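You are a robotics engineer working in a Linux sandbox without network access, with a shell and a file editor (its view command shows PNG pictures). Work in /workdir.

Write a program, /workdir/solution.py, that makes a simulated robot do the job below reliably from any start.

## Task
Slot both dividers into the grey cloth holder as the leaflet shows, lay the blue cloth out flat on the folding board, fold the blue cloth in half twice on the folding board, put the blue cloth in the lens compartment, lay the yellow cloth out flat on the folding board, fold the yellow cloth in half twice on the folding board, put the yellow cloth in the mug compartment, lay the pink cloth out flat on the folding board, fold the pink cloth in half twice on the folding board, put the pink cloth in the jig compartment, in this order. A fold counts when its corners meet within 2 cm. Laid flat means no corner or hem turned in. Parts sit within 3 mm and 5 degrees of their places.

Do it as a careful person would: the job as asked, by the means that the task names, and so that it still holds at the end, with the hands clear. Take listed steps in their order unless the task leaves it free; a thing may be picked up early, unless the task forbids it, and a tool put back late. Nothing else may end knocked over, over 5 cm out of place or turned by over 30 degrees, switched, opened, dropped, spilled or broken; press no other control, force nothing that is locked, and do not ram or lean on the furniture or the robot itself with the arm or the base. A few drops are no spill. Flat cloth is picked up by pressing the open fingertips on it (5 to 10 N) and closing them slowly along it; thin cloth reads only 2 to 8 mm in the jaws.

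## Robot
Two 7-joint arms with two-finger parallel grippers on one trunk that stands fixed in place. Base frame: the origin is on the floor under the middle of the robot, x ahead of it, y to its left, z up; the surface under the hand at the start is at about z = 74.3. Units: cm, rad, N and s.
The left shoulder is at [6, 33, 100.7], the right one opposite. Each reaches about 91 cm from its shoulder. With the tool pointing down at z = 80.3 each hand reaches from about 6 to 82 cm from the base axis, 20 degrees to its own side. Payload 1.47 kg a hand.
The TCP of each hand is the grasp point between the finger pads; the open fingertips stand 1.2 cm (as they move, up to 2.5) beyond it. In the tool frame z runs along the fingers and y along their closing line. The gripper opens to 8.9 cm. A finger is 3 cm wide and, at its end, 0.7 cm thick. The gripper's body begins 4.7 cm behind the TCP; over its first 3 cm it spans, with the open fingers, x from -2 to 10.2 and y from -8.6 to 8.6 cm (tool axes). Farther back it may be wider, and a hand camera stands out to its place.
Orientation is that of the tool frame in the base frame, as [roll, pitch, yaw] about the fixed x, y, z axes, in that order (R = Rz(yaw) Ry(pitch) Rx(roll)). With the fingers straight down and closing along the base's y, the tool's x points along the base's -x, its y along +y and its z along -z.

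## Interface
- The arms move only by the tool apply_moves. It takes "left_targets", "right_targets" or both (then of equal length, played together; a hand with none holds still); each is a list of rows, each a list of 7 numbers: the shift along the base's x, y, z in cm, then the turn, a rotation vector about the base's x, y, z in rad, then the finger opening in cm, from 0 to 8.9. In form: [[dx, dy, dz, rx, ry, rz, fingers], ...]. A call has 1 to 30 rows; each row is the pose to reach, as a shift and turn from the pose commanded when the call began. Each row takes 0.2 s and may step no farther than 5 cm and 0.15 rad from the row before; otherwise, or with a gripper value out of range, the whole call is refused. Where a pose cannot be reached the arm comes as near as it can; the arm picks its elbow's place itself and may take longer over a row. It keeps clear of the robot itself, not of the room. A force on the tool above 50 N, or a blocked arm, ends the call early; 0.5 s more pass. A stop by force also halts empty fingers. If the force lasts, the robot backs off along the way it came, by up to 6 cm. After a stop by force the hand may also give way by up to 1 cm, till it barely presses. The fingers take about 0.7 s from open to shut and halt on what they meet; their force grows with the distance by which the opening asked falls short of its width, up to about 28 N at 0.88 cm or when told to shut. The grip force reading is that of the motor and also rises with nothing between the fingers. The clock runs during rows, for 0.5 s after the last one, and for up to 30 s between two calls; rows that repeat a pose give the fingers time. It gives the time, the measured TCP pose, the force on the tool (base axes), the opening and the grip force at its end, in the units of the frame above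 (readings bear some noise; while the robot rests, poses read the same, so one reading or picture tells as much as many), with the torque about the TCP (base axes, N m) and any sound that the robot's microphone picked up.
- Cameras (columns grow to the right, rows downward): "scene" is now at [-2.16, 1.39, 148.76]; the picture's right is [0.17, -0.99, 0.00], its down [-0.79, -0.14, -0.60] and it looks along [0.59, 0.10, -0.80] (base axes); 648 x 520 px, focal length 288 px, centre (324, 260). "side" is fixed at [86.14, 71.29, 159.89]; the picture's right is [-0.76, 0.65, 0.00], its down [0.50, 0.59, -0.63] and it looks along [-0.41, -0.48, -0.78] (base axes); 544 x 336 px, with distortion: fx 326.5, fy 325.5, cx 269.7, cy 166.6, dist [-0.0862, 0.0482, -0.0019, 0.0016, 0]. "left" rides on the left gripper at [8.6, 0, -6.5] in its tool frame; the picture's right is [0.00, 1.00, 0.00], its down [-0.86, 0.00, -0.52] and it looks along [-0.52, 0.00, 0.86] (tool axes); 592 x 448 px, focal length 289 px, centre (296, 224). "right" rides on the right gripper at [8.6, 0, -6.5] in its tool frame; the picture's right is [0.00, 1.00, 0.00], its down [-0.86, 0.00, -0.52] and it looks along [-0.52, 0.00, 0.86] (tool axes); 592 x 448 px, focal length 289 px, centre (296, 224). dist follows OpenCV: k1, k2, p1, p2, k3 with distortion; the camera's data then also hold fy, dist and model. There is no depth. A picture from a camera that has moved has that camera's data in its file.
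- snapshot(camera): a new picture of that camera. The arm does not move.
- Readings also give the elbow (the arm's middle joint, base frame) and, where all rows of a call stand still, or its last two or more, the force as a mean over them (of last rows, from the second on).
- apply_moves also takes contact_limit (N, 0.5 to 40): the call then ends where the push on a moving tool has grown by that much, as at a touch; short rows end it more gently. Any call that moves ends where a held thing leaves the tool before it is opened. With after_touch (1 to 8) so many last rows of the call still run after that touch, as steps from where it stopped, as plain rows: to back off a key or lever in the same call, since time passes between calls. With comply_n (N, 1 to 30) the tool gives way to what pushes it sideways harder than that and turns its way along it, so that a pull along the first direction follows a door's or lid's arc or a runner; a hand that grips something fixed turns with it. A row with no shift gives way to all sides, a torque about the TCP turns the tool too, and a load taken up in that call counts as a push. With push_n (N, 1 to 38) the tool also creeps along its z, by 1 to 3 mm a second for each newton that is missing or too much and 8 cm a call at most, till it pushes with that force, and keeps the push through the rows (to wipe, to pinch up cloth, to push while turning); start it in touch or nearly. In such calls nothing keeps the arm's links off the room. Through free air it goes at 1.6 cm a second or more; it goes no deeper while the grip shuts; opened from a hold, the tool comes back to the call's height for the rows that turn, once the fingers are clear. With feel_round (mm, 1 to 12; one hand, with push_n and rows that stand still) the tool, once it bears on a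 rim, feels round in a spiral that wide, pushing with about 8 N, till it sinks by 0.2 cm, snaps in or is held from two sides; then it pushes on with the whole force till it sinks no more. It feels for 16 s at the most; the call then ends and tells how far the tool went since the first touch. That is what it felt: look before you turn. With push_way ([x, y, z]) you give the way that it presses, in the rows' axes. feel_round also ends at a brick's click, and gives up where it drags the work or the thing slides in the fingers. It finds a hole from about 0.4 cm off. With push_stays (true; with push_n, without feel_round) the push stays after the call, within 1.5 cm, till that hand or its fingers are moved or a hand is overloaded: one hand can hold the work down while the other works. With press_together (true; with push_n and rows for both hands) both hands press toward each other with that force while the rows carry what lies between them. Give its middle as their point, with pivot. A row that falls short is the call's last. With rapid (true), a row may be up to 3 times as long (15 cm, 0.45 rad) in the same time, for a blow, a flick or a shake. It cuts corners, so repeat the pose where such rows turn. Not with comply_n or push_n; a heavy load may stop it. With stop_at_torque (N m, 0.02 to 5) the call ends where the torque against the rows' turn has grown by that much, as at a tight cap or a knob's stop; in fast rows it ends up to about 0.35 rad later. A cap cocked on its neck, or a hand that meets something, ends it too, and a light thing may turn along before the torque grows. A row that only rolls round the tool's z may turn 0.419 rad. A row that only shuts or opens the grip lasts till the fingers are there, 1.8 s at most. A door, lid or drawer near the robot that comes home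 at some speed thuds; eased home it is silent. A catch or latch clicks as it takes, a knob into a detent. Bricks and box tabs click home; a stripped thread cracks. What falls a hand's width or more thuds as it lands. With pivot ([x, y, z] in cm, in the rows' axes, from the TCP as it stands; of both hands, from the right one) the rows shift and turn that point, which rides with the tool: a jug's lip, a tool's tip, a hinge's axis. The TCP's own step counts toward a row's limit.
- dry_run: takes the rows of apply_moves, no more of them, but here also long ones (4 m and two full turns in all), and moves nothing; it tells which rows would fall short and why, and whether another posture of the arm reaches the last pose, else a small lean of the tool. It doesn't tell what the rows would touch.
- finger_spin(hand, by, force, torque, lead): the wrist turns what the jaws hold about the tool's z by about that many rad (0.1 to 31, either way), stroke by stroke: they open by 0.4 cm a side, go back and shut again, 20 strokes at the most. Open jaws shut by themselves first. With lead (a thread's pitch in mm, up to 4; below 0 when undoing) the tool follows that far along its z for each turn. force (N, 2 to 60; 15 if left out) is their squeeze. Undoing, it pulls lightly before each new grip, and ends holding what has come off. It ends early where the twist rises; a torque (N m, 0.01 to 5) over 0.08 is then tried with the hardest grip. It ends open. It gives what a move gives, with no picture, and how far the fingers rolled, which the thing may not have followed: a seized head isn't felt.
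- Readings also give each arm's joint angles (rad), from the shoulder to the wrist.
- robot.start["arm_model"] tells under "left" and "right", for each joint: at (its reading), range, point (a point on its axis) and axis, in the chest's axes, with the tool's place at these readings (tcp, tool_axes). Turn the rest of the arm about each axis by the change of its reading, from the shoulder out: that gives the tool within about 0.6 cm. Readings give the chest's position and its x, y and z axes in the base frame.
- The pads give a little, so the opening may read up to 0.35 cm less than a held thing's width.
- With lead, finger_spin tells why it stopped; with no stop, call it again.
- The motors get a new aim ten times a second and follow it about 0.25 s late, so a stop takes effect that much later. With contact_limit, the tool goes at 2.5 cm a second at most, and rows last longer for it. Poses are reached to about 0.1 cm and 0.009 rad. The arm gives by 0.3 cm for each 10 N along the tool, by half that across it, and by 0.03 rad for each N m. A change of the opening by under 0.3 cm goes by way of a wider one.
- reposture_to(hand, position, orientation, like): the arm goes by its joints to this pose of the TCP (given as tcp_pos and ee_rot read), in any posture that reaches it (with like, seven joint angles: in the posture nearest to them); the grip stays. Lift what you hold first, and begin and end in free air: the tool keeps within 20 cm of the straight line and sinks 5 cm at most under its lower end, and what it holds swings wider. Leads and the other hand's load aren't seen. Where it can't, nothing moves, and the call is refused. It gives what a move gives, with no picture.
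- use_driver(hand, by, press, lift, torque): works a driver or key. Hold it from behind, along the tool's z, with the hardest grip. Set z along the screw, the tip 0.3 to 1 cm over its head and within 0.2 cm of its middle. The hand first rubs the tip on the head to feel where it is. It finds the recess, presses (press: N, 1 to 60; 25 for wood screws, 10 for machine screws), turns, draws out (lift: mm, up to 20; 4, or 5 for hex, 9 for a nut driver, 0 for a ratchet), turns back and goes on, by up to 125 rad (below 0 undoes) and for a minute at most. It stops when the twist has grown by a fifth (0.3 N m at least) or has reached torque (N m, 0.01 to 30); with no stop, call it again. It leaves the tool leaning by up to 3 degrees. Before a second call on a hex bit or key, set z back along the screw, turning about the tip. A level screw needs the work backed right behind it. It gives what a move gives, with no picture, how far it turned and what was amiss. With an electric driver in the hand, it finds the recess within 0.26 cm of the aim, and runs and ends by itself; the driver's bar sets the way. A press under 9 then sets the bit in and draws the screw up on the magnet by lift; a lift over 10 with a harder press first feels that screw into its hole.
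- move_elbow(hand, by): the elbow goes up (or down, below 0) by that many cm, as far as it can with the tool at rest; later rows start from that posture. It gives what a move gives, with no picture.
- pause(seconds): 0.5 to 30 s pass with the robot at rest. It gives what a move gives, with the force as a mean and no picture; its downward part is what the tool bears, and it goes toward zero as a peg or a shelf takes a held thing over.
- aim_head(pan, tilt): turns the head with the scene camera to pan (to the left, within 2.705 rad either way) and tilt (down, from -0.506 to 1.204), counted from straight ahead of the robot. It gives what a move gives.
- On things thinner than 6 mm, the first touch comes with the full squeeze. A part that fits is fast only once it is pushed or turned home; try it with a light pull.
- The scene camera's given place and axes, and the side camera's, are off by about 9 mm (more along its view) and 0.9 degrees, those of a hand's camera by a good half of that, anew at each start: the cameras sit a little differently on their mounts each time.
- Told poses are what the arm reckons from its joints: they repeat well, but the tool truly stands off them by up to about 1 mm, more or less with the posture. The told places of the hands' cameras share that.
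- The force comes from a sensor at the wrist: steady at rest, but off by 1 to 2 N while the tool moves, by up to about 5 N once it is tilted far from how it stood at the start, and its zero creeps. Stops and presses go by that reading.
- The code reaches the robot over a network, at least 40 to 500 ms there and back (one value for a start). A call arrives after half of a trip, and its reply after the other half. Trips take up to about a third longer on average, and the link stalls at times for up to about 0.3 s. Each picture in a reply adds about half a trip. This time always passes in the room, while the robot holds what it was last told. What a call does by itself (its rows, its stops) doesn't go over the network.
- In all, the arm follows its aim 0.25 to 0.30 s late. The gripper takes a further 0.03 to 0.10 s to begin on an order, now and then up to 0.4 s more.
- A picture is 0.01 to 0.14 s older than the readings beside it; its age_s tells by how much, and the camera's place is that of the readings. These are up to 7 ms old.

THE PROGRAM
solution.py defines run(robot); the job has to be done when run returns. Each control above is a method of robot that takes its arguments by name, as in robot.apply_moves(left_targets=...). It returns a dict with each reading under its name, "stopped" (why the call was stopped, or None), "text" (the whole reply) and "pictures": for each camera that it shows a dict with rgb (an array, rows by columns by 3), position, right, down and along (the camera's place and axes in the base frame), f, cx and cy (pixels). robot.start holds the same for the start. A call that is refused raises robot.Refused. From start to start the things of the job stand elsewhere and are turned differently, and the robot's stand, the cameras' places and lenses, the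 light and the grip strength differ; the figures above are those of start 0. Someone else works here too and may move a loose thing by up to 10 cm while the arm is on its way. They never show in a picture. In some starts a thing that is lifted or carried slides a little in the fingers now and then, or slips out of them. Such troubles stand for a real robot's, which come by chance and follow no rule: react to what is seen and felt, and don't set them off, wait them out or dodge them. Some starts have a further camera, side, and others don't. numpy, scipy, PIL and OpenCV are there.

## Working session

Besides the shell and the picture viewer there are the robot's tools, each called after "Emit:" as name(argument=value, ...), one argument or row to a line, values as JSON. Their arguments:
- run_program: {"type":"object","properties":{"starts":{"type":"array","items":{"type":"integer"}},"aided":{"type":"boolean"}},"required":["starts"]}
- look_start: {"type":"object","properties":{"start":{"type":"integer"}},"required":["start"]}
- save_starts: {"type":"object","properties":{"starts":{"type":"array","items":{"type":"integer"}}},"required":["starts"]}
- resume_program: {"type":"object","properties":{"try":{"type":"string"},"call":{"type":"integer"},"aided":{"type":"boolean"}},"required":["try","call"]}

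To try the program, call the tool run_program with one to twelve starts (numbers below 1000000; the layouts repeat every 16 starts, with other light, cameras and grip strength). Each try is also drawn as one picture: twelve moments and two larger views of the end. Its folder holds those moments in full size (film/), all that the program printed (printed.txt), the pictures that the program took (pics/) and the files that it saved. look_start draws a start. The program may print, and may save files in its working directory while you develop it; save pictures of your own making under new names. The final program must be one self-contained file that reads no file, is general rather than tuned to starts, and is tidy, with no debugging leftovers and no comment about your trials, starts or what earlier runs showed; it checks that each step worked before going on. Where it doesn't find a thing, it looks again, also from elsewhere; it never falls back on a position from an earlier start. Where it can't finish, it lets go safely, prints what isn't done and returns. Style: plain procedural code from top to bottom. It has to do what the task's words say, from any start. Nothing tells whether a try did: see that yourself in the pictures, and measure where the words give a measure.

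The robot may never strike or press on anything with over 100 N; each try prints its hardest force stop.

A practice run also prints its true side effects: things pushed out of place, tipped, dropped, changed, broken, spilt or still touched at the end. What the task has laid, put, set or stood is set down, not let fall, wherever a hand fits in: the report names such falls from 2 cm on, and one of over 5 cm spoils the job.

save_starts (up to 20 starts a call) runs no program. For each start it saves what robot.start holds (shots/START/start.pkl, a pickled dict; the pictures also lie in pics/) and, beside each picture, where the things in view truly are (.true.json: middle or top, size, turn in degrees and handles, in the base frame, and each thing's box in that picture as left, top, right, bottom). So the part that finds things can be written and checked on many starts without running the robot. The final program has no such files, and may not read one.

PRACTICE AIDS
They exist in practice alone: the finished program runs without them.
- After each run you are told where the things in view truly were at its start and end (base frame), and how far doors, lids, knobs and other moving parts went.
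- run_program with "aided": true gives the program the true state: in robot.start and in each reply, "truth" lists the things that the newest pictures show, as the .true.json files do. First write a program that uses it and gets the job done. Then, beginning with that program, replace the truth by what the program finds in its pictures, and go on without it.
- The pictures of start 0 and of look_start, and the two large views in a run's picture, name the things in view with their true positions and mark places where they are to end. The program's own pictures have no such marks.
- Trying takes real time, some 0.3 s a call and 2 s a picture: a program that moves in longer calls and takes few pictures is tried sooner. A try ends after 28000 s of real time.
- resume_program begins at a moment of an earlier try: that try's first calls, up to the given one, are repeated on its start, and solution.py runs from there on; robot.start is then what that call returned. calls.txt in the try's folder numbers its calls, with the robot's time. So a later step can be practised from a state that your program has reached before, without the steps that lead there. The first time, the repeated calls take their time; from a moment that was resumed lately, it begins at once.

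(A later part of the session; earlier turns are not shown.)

Emit:
run_program(
  starts=[0,1,2,4,6,7,9,10,13,14,15,5],
  aided=true,
)

```text
start 0: the program ran to its end; ended at 421 s after 230 calls; force stops 0; side effects: none; picture: runs/036_start0/film.png
truly, at the start (base frame, cm): green divider middle [69.0, 13.5, 76.6], turned -90.0 degrees; orange divider middle [73.0, 13.5, 76.6], turned -90.0 degrees; blue cloth middle [42.8, 45.5, 75.4], its own corners [[47.9, 37.5, 75.8], [54.5, 53.0, 74.2], [35.3, 55.5, 74.1], [33.3, 38.0, 74.4]], 47% lying open; folding board top [50.0, 13.5, 74.3], turned 90.0 degrees; lens compartment top [43.9, -14.9, 74.4], turned 90.0 degrees; yellow cloth middle [54.8, 43.5, 75.5], its own corners [[49.5, 34.4, 74.1], [58.7, 34.6, 74.1], [60.0, 50.8, 74.1], [49.6, 49.2, 74.1]], 31% lying open; mug compartment top [43.9, -32.1, 74.4], turned 90.0 degrees; pink cloth middle [71.1, 47.4, 75.2], its own corners [[81.6, 38.5, 74.7], [78.9, 58.6, 74.1], [64.4, 56.0, 74.1], [61.1, 38.3, 74.1]], 51% lying open; jig compartment top [61.1, -14.9, 74.4], turned 90.0 degrees
truly, at the end (base frame, cm): green divider middle [52.5, -23.5, 76.6], turned -90.0 degrees; orange divider middle [52.5, -23.5, 76.6], turned -180.0 degrees; blue cloth middle [38.4, 9.6, 74.5], its own corners [[44.1, 9.7, 74.4], [49.2, 23.0, 74.4], [32.5, 20.6, 74.1], [29.5, -2.6, 70.8]], 69% lying open; folding board top [50.0, 13.5, 74.3], turned 90.0 degrees; lens compartment top [43.9, -14.9, 74.4], turned 90.0 degrees; yellow cloth middle [54.9, 43.4, 75.4], its own corners [[52.1, 33.7, 74.1], [59.4, 34.1, 74.1], [60.0, 50.8, 74.1], [49.5, 49.1, 74.1]], 33% lying open; mug compartment top [43.9, -32.1, 74.4], turned 90.0 degrees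; pink cloth middle [71.1, 47.4, 75.2], its own corners [[81.6, 38.5, 74.7], [78.9, 58.6, 74.1], [64.4, 56.0, 74.1], [61.1, 38.3, 74.1]], 51% lying open; jig compartment top [61.1, -14.9, 74.4], turned 90.0 degrees

start 1: the program ran to its end; ended at 1182 s after 551 calls; force stops 0; side effects: none; picture: runs/036_start1/film.png
truly, at the start (base frame, cm): green divider middle [69.0, -1.5, 76.6], turned -90.0 degrees; orange divider middle [77.2, 0.7, 76.2], turned -89.0 degrees; blue cloth middle [42.3, 26.6, 75.4], its own corners [[49.4, 18.3, 74.1], [53.6, 33.0, 77.0], [33.2, 36.2, 74.1], [31.7, 15.2, 74.2]], 53% lying open; folding board top [50.0, -1.5, 74.3], turned 90.0 degrees; lens compartment top [43.9, -29.9, 74.4], turned 90.0 degrees; yellow cloth middle [54.8, 28.6, 75.5], its own corners [[49.1, 19.6, 74.1], [58.7, 19.6, 74.1], [60.0, 35.8, 74.1], [49.7, 34.2, 74.1]], 31% lying open; mug compartment top [43.9, -47.1, 74.4], turned 90.0 degrees; pink cloth middle [73.4, 33.4, 74.1], its own corners [[85.0, 18.2, 74.1], [88.5, 44.0, 74.2], [62.5, 47.7, 74.1], [59.8, 22.5, 76.7]], 100% lying open; jig compartment top [61.1, -29.9, 74.4], turned 90.0 degrees
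truly, at the end (base frame, cm): green divider middle [52.6, -38.5, 76.6], turned -90.0 degrees; orange divider middle [52.6, -38.5, 76.6], turned -180.0 degrees; blue cloth middle [43.6, -28.0, 75.2], its own corners [[50.7, -21.8, 74.9], [50.6, -23.0, 75.1], [47.8, -23.4, 76.3], [48.8, -23.7, 75.4]], 27% lying open; folding board top [50.0, -1.5, 74.3], turned 90.0 degrees; lens compartment top [43.9, -29.9, 74.4], turned 90.0 degrees; yellow cloth middle [44.2, -46.5, 75.5], its own corners [[47.9, -40.0, 76.2], [49.3, -40.3, 74.7], [49.7, -40.3, 74.5], [50.0, -42.7, 74.5]], 25% lying open; mug compartment top [43.9, -47.1, 74.4], turned 90.0 degrees; pink cloth middle [42.1, -4.2, 74.5], its own corners [[30.5, 4.4, 74.1], [28.9, -14.9, 72.7], [53.5, -17.2, 74.6], [55.1, 6.7, 74.4]], 93% lying open; jig compartment top [61.1, -29.9, 74.4], turned 90.0 degrees

start 2: the program ran to its end; ended at 1226 s after 565 calls; force stops 0; side effects: none; picture: runs/036_start2/film.png
truly, at the start (base frame, cm): green divider middle [59.0, -21.5, 76.6], turned -90.0 degrees; orange divider middle [63.0, -21.5, 76.6], turned -90.0 degrees; blue cloth middle [33.3, 11.3, 75.5], its own corners [[40.1, 2.5, 77.0], [45.5, 19.4, 74.2], [25.6, 20.7, 74.1], [27.1, 0.8, 74.3]], 44% lying open; folding board top [40.0, -21.5, 74.3], turned 90.0 degrees; lens compartment top [33.9, -49.9, 74.4], turned 90.0 degrees; yellow cloth middle [44.8, 8.5, 75.5], its own corners [[39.1, -0.5, 74.1], [48.6, -0.4, 74.1], [50.0, 15.8, 74.1], [39.6, 14.1, 74.1]], 31% lying open; mug compartment top [33.9, -67.1, 74.4], turned 90.0 degrees; pink cloth middle [63.1, 11.5, 74.2], its own corners [[75.2, -3.1, 74.1], [77.8, 22.6, 74.2], [51.7, 25.6, 74.1], [49.7, 0.0,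 76.1]], 100% lying open; jig compartment top [51.1, -49.9, 74.4], turned 90.0 degrees; leaflet middle [75.1, -25.8, 87.3], turned -92.0 degrees
truly, at the end (base frame, cm): green divider middle [42.5, -58.5, 76.6], turned -90.0 degrees; orange divider middle [42.5, -58.5, 76.6], turned 180.0 degrees; blue cloth middle [33.8, -49.8, 75.7], its own corners [[41.6, -44.2, 74.5], [39.1, -46.1, 75.8], [37.5, -49.4, 76.1], [38.5, -45.1, 75.8]], 22% lying open; folding board top [40.0, -21.5, 74.3], turned 90.0 degrees; lens compartment top [33.9, -49.9, 74.4], turned 90.0 degrees; yellow cloth middle [34.8, -66.0, 75.6], its own corners [[38.1, -66.0, 78.5], [38.7, -61.4, 78.2], [41.3, -61.9, 74.6], [39.5, -66.8, 77.0]], 25% lying open; mug compartment top [33.9, -67.1, 74.4], turned 90.0 degrees; pink cloth middle [51.2, -49.6, 75.1], its own corners [[45.3, -42.9, 75.3], [45.4, -48.1, 75.0], [44.8, -44.1, 74.7], [44.3, -44.5, 74.5]], 26% lying open; jig compartment top [51.1, -49.9, 74.4], turned 90.0 degrees; leaflet middle [75.1, -25.8, 87.3], turned -92.0 degrees

start 4: the program ran to its end; ended at 1456 s after 655 calls; force stops 0; side effects: none; picture: runs/036_start4/film.png
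truly, at the start (base frame, cm): green divider middle [64.0, -6.5, 76.6], turned -90.0 degrees; orange divider middle [67.9, -6.8, 76.6], turned -90.0 degrees; blue cloth middle [35.3, 20.9, 75.2], its own corners [[38.3, 11.7, 74.1], [44.9, 29.6, 76.2], [28.0, 30.6, 74.1], [25.9, 11.8, 74.3]], 50% lying open; folding board top [45.0, -6.5, 74.3], turned 90.0 degrees; lens compartment top [38.9, -34.9, 74.4], turned 90.0 degrees; yellow cloth middle [49.8, 23.5, 75.5], its own corners [[44.6, 14.4, 74.1], [53.7, 14.6, 74.1], [55.0, 30.8, 74.1], [44.6, 29.2, 74.1]], 31% lying open; mug compartment top [38.9, -52.1, 74.4], turned 90.0 degrees; pink cloth middle [69.0, 25.9, 74.1], its own corners [[83.0, 12.9, 74.1], [82.2, 38.8, 74.2], [55.9, 38.3, 74.1], [56.7, 12.6, 74.2]], 100% lying open; jig compartment top [56.1, -34.9, 74.4], turned 90.0 degrees; leaflet middle [82.6, -12.2, 87.3], turned -94.0 degrees
truly, at the end (base frame, cm): green divider middle [47.5, -43.5, 76.6], turned -90.0 degrees; orange divider middle [47.6, -43.4, 76.6], turned -180.0 degrees; blue cloth middle [38.5, -36.0, 75.5], its own corners [[44.6, -41.3, 75.5], [44.7, -41.6, 74.5], [45.9, -40.0, 74.6], [42.6, -41.4, 76.2]], 23% lying open; folding board top [45.0, -6.5, 74.3], turned 90.0 degrees; lens compartment top [38.9, -34.9, 74.4], turned 90.0 degrees; yellow cloth middle [40.1, -52.3, 75.5], its own corners [[38.9, -60.4, 74.8], [37.5, -53.2, 74.5], [35.9, -58.1, 75.4], [37.9, -57.8, 75.3]], 23% lying open; mug compartment top [38.9, -52.1, 74.4], turned 90.0 degrees; pink cloth middle [56.7, -34.0, 74.9], its own corners [[50.0, -27.7, 74.6], [50.3, -28.4, 75.1], [51.1, -28.2, 75.2], [50.1, -28.0, 74.5]], 27% lying open; jig compartment top [56.1, -34.9, 74.4], turned 90.0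 degrees; leaflet middle [82.6, -12.2, 87.3], turned -94.0 degrees

start 6: the program ran to its end; ended at 509 s after 207 calls; force stops 0; side effects: none; picture: runs/036_start6/film.png
truly, at the start (base frame, cm): green divider middle [69.0, 3.5, 76.6], turned -90.0 degrees; orange divider middle [73.0, 3.5, 76.6], turned -90.0 degrees; blue cloth middle [42.0, 37.3, 75.3], its own corners [[48.7, 29.5, 74.1], [53.2, 46.7, 74.4], [34.3, 47.0, 76.3], [33.0, 29.3, 74.4]], 50% lying open; folding board top [50.0, 3.5, 74.3], turned 90.0 degrees; lens compartment top [43.9, -24.9, 74.4], turned 90.0 degrees; yellow cloth middle [54.8, 33.5, 75.5], its own corners [[49.1, 24.5, 74.1], [58.7, 24.6, 74.1], [60.0, 40.8, 74.1], [49.6, 39.2, 74.1]], 31% lying open; mug compartment top [43.9, -42.1, 74.4], turned 90.0 degrees; pink cloth middle [73.8, 37.6, 75.2], its own corners [[82.4, 28.5, 74.1], [82.2, 48.0, 74.1], [66.2, 46.8, 74.1], [63.6, 29.1, 74.1]], 50% lying open; jig compartment top [61.1, -24.9, 74.4], turned 90.0 degrees
truly, at the end (base frame, cm): green divider middle [52.5, -33.5, 76.6], turned -90.0 degrees; orange divider middle [52.5, -33.5, 76.6], turned 180.0 degrees; blue cloth middle [39.6, 4.9, 74.6], its own corners [[49.7, -9.4, 74.5], [52.9, 16.0, 74.4], [28.9, 17.2, 73.6], [31.6, -7.2, 74.1]], 80% lying open; folding board top [50.0, 3.5, 74.3], turned 90.0 degrees; lens compartment top [43.9, -24.9, 74.4], turned 90.0 degrees; yellow cloth middle [55.2, 33.3, 75.4], its own corners [[54.0, 23.1, 74.1], [59.3, 23.9, 74.1], [60.0, 40.9, 74.1], [49.3, 38.9, 74.1]], 31% lying open; mug compartment top [43.9, -42.1, 74.4], turned 90.0 degrees; pink cloth middle [73.8, 37.6, 75.2], its own corners [[82.4, 28.5, 74.1], [82.2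, 48.0, 74.1], [66.2, 46.8, 74.1], [63.6, 29.1, 74.1]], 50% lying open; jig compartment top [61.1, -24.9, 74.4], turned 90.0 degrees

start 7: the program ran to its end; ended at 513 s after 241 calls; force stops 0; side effects: none; picture: runs/036_start7/film.png
truly, at the start (base frame, cm): green divider middle [64.0, -1.5, 76.6], turned -90.0 degrees; orange divider middle [68.0, -1.5, 76.6], turned -90.0 degrees; blue cloth middle [37.6, 30.0, 75.6], its own corners [[44.1, 23.2, 76.3], [49.0, 38.5, 75.2], [30.2, 40.3, 75.3], [28.9, 19.4, 74.8]], 44% lying open; folding board top [45.0, -1.5, 74.3], turned 90.0 degrees; lens compartment top [38.9, -29.9, 74.4], turned 90.0 degrees; yellow cloth middle [49.8, 28.5, 75.5], its own corners [[44.1, 19.5, 74.1], [53.7, 19.6, 74.1], [55.0, 35.8, 74.1], [44.6, 34.2, 74.1]], 31% lying open; mug compartment top [38.9, -47.1, 74.4], turned 90.0 degrees; pink cloth middle [67.1, 31.9, 75.2], its own corners [[75.2, 23.7, 74.6], [74.8, 41.8, 74.1], [57.6, 40.5, 74.1], [57.9, 22.5, 74.1]], 47% lying open; jig compartment top [56.1, -29.9, 74.4], turned 90.0 degrees
truly, at the end (base frame, cm): green divider middle [47.5, -38.5, 76.6], turned -90.0 degrees; orange divider middle [47.5, -38.5, 76.6], turned -180.0 degrees; blue cloth middle [30.0, 6.6, 74.7], its own corners [[24.9, 12.4, 75.2], [24.1, 9.1, 72.1], [24.1, 13.8, 72.8], [24.9, 10.5, 74.1]], 28% lying open; folding board top [45.0, -1.5, 74.3], turned 90.0 degrees; lens compartment top [38.9, -29.9, 74.4], turned 90.0 degrees; yellow cloth middle [49.9, 28.3, 75.4], its own corners [[46.2, 18.1, 74.1], [54.5, 19.0, 74.1], [55.0, 36.0, 74.1], [44.1, 33.7, 74.1]], 34% lying open; mug compartment top [38.9, -47.1, 74.4], turned 90.0 degrees; pink cloth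 middle [67.1, 31.9, 75.2], its own corners [[75.2, 23.7, 74.6], [74.8, 41.8, 74.1], [57.6, 40.5, 74.1], [57.9, 22.5, 74.1]], 47% lying open; jig compartment top [56.1, -29.9, 74.4], turned 90.0 degrees

start 9: the program ran to its end; ended at 1165 s after 453 calls; force stops 0; side effects: none; picture: runs/036_start9/film.png
truly, at the start (base frame, cm): green divider middle [64.0, 3.5, 76.6], turned -90.0 degrees; orange divider middle [68.0, 3.5, 76.6], turned -90.0 degrees; blue cloth middle [37.0, 34.0, 75.4], its own corners [[42.7, 26.3, 76.0], [48.2, 42.3, 74.6], [28.1, 43.3, 74.1], [29.0, 24.6, 74.4]], 47% lying open; folding board top [45.0, 3.5, 74.3], turned 90.0 degrees; lens compartment top [38.9, -24.9, 74.4], turned 90.0 degrees; yellow cloth middle [49.8, 33.5, 75.5], its own corners [[44.1, 24.5, 74.1], [53.7, 24.6, 74.1], [55.0, 40.8, 74.1], [44.6, 39.2, 74.1]], 31% lying open; mug compartment top [38.9, -42.1, 74.4], turned 90.0 degrees; pink cloth middle [64.9, 33.7, 75.3], its own corners [[73.5, 23.5, 74.1], [72.8, 44.4, 74.1], [57.1, 43.0, 74.1], [55.4, 26.9, 74.1]], 49% lying open; jig compartment top [56.1, -24.9, 74.4], turned 90.0 degrees; leaflet middle [80.6, -7.5, 87.3], turned -93.0 degrees
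truly, at the end (base frame, cm): green divider middle [47.5, -33.5, 76.6], turned -90.0 degrees; orange divider middle [47.5, -33.4, 76.6], turned -180.0 degrees; blue cloth middle [40.1, -24.6, 75.7], its own corners [[44.6, -31.9, 75.6], [44.0, -30.9, 75.6], [41.0, -30.3, 75.1], [41.7, -30.6, 74.6]], 19% lying open; folding board top [45.0, 3.5, 74.3], turned 90.0 degrees; lens compartment top [38.9, -24.9, 74.4], turned 90.0 degrees; yellow cloth middle [33.2, 4.6, 74.6], its own corners [[45.8, -5.3, 74.7], [45.4, 15.2, 74.6], [25.9, 16.8, 71.9], [29.1, -6.7, 76.2]], 71% lying open; mug compartment top [38.9, -42.1, 74.4], turned 90.0 degrees; pink cloth middle [64.8, 33.6, 75.2], its own corners [[73.5, 23.5, 74.1], [72.9, 44.4, 74.1], [56.4, 43.1, 74.1], [56.5, 23.2, 74.1]], 52% lying open; jig compartment top [56.1, -24.9, 74.4], turned 90.0 degrees

start 10: the program ran to its end; ended at 598 s after 220 calls; force stops 0; side effects: none; picture: runs/036_start10/film.png
truly, at the start (base frame, cm): green divider middle [64.0, 3.5, 76.6], turned -90.0 degrees; orange divider middle [70.3, 3.2, 76.2], turned -91.0 degrees; blue cloth middle [38.0, 36.1, 75.3], its own corners [[45.8, 27.2, 76.0], [50.5, 44.4, 74.7], [31.5, 46.6, 74.1], [31.0, 23.9, 74.8]], 52% lying open; folding board top [45.0, 3.5, 74.3], turned 90.0 degrees; lens compartment top [38.9, -24.9, 74.4], turned 90.0 degrees; yellow cloth middle [49.8, 33.5, 75.5], its own corners [[44.0, 24.5, 74.1], [53.7, 24.6, 74.1], [55.0, 40.8, 74.1], [44.6, 39.2, 74.1]], 31% lying open; mug compartment top [38.9, -42.1, 74.4], turned 90.0 degrees; pink cloth middle [65.1, 35.2, 75.3], its own corners [[73.9, 25.0, 74.1], [73.3, 45.8, 74.1], [57.2, 44.5, 74.1], [55.6, 27.6, 74.1]],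 50% lying open; jig compartment top [56.1, -24.9, 74.4], turned 90.0 degrees
truly, at the end (base frame, cm): green divider middle [47.5, -33.6, 76.6], turned -90.0 degrees; orange divider middle [47.6, -33.5, 76.6], turned -180.0 degrees; blue cloth middle [30.4, 6.0, 74.6], its own corners [[31.0, -5.8, 75.1], [25.6, 18.1, 74.1], [25.1, 16.8, 70.3], [27.4, -6.7, 74.3]], 40% lying open; folding board top [45.0, 3.5, 74.3], turned 90.0 degrees; lens compartment top [38.9, -24.9, 74.4], turned 90.0 degrees; yellow cloth middle [49.8, 33.4, 75.4], its own corners [[48.1, 23.8, 74.2], [53.8, 24.5, 74.1], [55.0, 40.8, 74.1], [44.2, 38.8, 74.1]], 31% lying open; mug compartment top [38.9, -42.1, 74.4], turned 90.0 degrees; pink cloth middle [65.1, 35.2, 75.3], its own corners [[73.9, 25.0, 74.1], [73.3, 45.8, 74.1], [57.2, 44.5, 74.1], [55.3, 27.1, 74.1]], 51% lying open; jig compartment top [56.1, -24.9, 74.4], turned 90.0 degrees

start 13: the program ran to its end; ended at 695 s after 291 calls; force stops 0; side effects: none; picture: runs/036_start13/film.png
truly, at the start (base frame, cm): green divider middle [59.0, -31.5, 76.6], turned -90.0 degrees; orange divider middle [63.0, -31.5, 76.6], turned -90.0 degrees; blue cloth middle [34.0, 3.1, 75.6], its own corners [[41.7, -4.7, 76.8], [45.8, 12.1, 74.1], [25.0, 10.7, 75.1], [26.9, -10.1, 74.3]], 52% lying open; folding board top [40.0, -31.5, 74.3], turned 90.0 degrees; lens compartment top [33.9, -59.9, 74.4], turned 90.0 degrees; yellow cloth middle [44.8, -1.5, 75.5], its own corners [[39.0, -10.4, 74.1], [48.7, -10.4, 74.1], [50.0, 5.8, 74.1], [39.6, 4.2, 74.1]], 31% lying open; mug compartment top [33.9, -77.1, 74.4], turned 90.0 degrees; pink cloth middle [60.9, 2.4, 75.3], its own corners [[67.2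, -5.4, 75.4], [72.3, 10.6, 74.1], [51.2, 9.8, 74.4], [50.9, -7.6, 74.1]], 48% lying open; jig compartment top [51.1, -59.9, 74.4], turned 90.0 degrees; leaflet middle [79.0, -22.8, 87.3], turned -83.0 degrees
truly, at the end (base frame, cm): green divider middle [42.5, -68.5, 76.6], turned -90.0 degrees; orange divider middle [42.5, -68.4, 76.6], turned -180.0 degrees; blue cloth middle [32.1, -23.0, 74.7], its own corners [[18.5, -29.4, 73.4], [19.5, -27.9, 74.3], [44.4, -28.2, 74.5], [43.8, -30.1, 74.4]], 50% lying open; folding board top [40.0, -31.5, 74.3], turned 90.0 degrees; lens compartment top [33.9, -59.9, 74.4], turned 90.0 degrees; yellow cloth middle [44.6, -2.3, 75.4], its own corners [[40.4, -12.1, 74.1], [49.5, -11.0, 74.1], [50.0, 6.0, 74.1], [38.2, 1.2, 74.2]], 33% lying open; mug compartment top [33.9, -77.1, 74.4], turned 90.0 degrees; pink cloth middle [60.9, 2.4, 75.3], its own corners [[67.2, -5.4, 75.4], [72.3, 10.6, 74.1], [51.2, 9.8, 74.4], [51.0, -7.6, 74.1]], 48% lying open; jig compartment top [51.1, -59.9, 74.4], turned 90.0 degrees

start 14: the program ran to its end; ended at 1536 s after 613 calls; force stops 0; side effects: none; picture: runs/036_start14/film.png
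truly, at the start (base frame, cm): green divider middle [69.0, 8.5, 76.6], turned -90.0 degrees; orange divider middle [73.0, 8.5, 76.6], turned -90.0 degrees; blue cloth middle [44.8, 41.0, 75.8], its own corners [[53.0, 32.8, 74.2], [53.5, 50.0, 76.5], [38.2, 51.1, 74.1], [38.3, 29.9, 74.1]], 46% lying open; folding board top [50.0, 8.5, 74.3], turned 90.0 degrees; lens compartment top [43.9, -19.9, 74.4], turned 90.0 degrees; yellow cloth middle [54.8, 38.5, 75.5], its own corners [[49.7, 29.2, 74.1], [58.7, 29.6, 74.1], [60.0, 45.8, 74.1], [49.6, 44.2, 74.1]], 31% lying open; mug compartment top [43.9, -37.1, 74.4], turned 90.0 degrees; pink cloth middle [73.5, 41.4, 74.1], its own corners [[89.7, 31.4, 74.1], [83.7, 56.6, 74.2], [58.4, 50.8, 75.1], [63.9, 26.1, 74.2]], 100% lying open; jig compartment top [61.1, -19.9, 74.4], turned 90.0 degrees
truly, at the end (base frame, cm): green divider middle [52.5, -28.6, 76.6], turned -90.0 degrees; orange divider middle [52.6, -28.5, 76.6], turned -180.0 degrees; blue cloth middle [44.1, -20.2, 75.2], its own corners [[50.5, -26.5, 74.9], [50.6, -25.8, 74.7], [49.2, -26.3, 75.1], [48.9, -26.2, 74.8]], 25% lying open; folding board top [50.0, 8.5, 74.3], turned 90.0 degrees; lens compartment top [43.9, -19.9, 74.4], turned 90.0 degrees; yellow cloth middle [41.7, -35.0, 75.7], its own corners [[49.3, -31.2, 74.5], [49.0, -30.7, 74.9], [44.3, -31.1, 76.2], [47.6, -31.7, 76.1]], 26% lying open; mug compartment top [43.9, -37.1, 74.4], turned 90.0 degrees; pink cloth middle [32.6, 5.9, 74.4], its own corners [[30.9, -8.1, 68.8], [30.6, -2.9, 70.6], [35.2, 20.0, 74.9], [30.7, 15.4, 73.2]], 29% lying open; jig compartment top [61.1, -19.9, 74.4], turned 90.0 degrees

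start 15: the program ran to its end; ended at 574 s after 268 calls; force stops 0; side effects: none; picture: runs/036_start15/film.png
truly, at the start (base frame, cm): green divider middle [74.0, 2.9, 76.6], turned -90.0 degrees; orange divider middle [78.0, 3.5, 76.6], turned -90.0 degrees; blue cloth middle [50.0, 34.2, 76.0], its own corners [[56.5, 25.9, 74.1], [60.2, 42.3, 75.9], [43.0, 44.4, 76.2], [41.4, 22.9, 74.1]], 49% lying open; folding board top [55.0, 3.5, 74.3], turned 90.0 degrees; lens compartment top [48.9, -24.9, 74.4], turned 90.0 degrees; yellow cloth middle [59.8, 33.5, 75.5], its own corners [[54.3, 24.5, 74.1], [63.7, 24.6, 74.1], [65.0, 40.8, 74.1], [54.6, 39.2, 74.1]], 31% lying open; mug compartment top [48.9, -42.1, 74.4], turned 90.0 degrees; pink cloth middle [75.5, 34.7, 75.2], its own corners [[86.0, 25.6, 74.7], [84.2, 45.5, 74.1], [66.3, 43.2, 74.1], [67.4, 24.5, 74.1]], 51% lying open; jig compartment top [66.1, -24.9, 74.4], turned 90.0 degrees
truly, at the end (base frame, cm): green divider middle [57.5, -33.5, 76.6], turned -90.0 degrees; orange divider middle [57.5, -33.5, 76.6], turned -180.0 degrees; blue cloth middle [45.1, 3.7, 74.6], its own corners [[45.7, -10.0, 74.5], [34.2, -8.3, 73.8], [36.9, 17.3, 74.1], [47.1, 14.0, 75.6]], 69% lying open; folding board top [55.0, 3.5, 74.3], turned 90.0 degrees; lens compartment top [48.9, -24.9, 74.4], turned 90.0 degrees; yellow cloth middle [60.0, 33.2, 75.4], its own corners [[58.5, 22.8, 74.1], [64.0, 23.6, 74.1], [65.0, 41.0, 74.1], [54.0, 38.6, 74.1]], 33% lying open; mug compartment top [48.9, -42.1, 74.4], turned 90.0 degrees; pink cloth middle [75.5, 34.7, 75.2], its own corners [[86.0, 25.6, 74.7], [84.2, 45.5, 74.1], [66.3, 43.2, 74.1], [67.4, 24.5, 74.1]], 51% lying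 open; jig compartment top [66.1, -24.9, 74.4], turned 90.0 degrees

start 5: the program ran to its end; ended at 821 s after 363 calls; force stops 0; side effects: none; picture: runs/036_start5/film.png
truly, at the start (base frame, cm): green divider middle [64.0, 3.5, 76.6], turned -90.0 degrees; orange divider middle [68.0, 3.5, 76.6], turned -90.0 degrees; blue cloth middle [35.7, 30.3, 75.4], its own corners [[42.7, 25.4, 74.1], [43.9, 39.5, 76.7], [27.9, 39.1, 74.1], [29.2, 20.8, 74.1]], 44% lying open; folding board top [45.0, 3.5, 74.3], turned 90.0 degrees; lens compartment top [38.9, -24.9, 74.4], turned 90.0 degrees; yellow cloth middle [49.8, 33.5, 75.5], its own corners [[44.1, 24.5, 74.1], [53.7, 24.6, 74.1], [55.0, 40.8, 74.1], [44.6, 39.2, 74.1]], 31% lying open; mug compartment top [38.9, -42.1, 74.4], turned 90.0 degrees; pink cloth middle [65.0, 32.4, 75.5], its own corners [[60.4, 24.2, 74.1], [67.0, 21.6, 74.2], [68.9, 42.7, 74.3], [59.6, 39.9, 74.1]], 32% lying open; jig compartment top [56.1, -24.9, 74.4], turned 90.0 degrees; leaflet middle [82.9, -2.6, 87.3], turned -90.0 degrees
truly, at the end (base frame, cm): green divider middle [47.5, -33.5, 76.6], turned -90.0 degrees; orange divider middle [47.5, -33.5, 76.6], turned 180.0 degrees; blue cloth middle [39.9, -24.2, 75.7], its own corners [[47.2, -20.2, 74.5], [44.2, -18.9, 77.5], [44.2, -18.6, 77.2], [46.3, -22.5, 76.3]], 23% lying open; folding board top [45.0, 3.5, 74.3], turned 90.0 degrees; lens compartment top [38.9, -24.9, 74.4], turned 90.0 degrees; yellow cloth middle [33.2, 5.3, 74.8], its own corners [[30.8, 19.5, 74.4], [33.4, -4.9, 75.7], [35.3, -8.8, 74.8], [24.3, 11.1, 68.8]], 45% lying open; mug compartment top [38.9, -42.1, 74.4], turned 90.0 degrees; pink cloth middle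 [64.9, 32.3, 75.5], its own corners [[61.0, 23.9, 74.1], [67.0, 21.6, 74.2], [69.0, 42.7, 74.3], [59.7, 39.9, 74.1]], 32% lying open; jig compartment top [56.1, -24.9, 74.4], turned 90.0 degrees
```

```bash
cd /workdir; ls; wc -l src/*.py
```

```text
__pycache__
all.py
at.sh
colstat.py
ed.py
exp
f1.py
f2.py
flat.py
flat2.py
last.sh
lg.py
marks.py
mk.py
mk.sh
mont.py
off.py
pics
pics.py
res.py
runs
seq.py
shape.py
shots
solution.py
src
src_017
src_018
src_025
src_035
stages.py
start0
t1.py
t2.py
t_cal.py
t_cal2.py
view
zoom.py
  107 src/00_head.py
  125 src/10_motion.py
   89 src/20_camera.py
  216 src/30_survey.py
  203 src/40_dividers.py
  118 src/45_outline.py
  340 src/50_cloth.py
  197 src/60_fold.py
 1395 total
```

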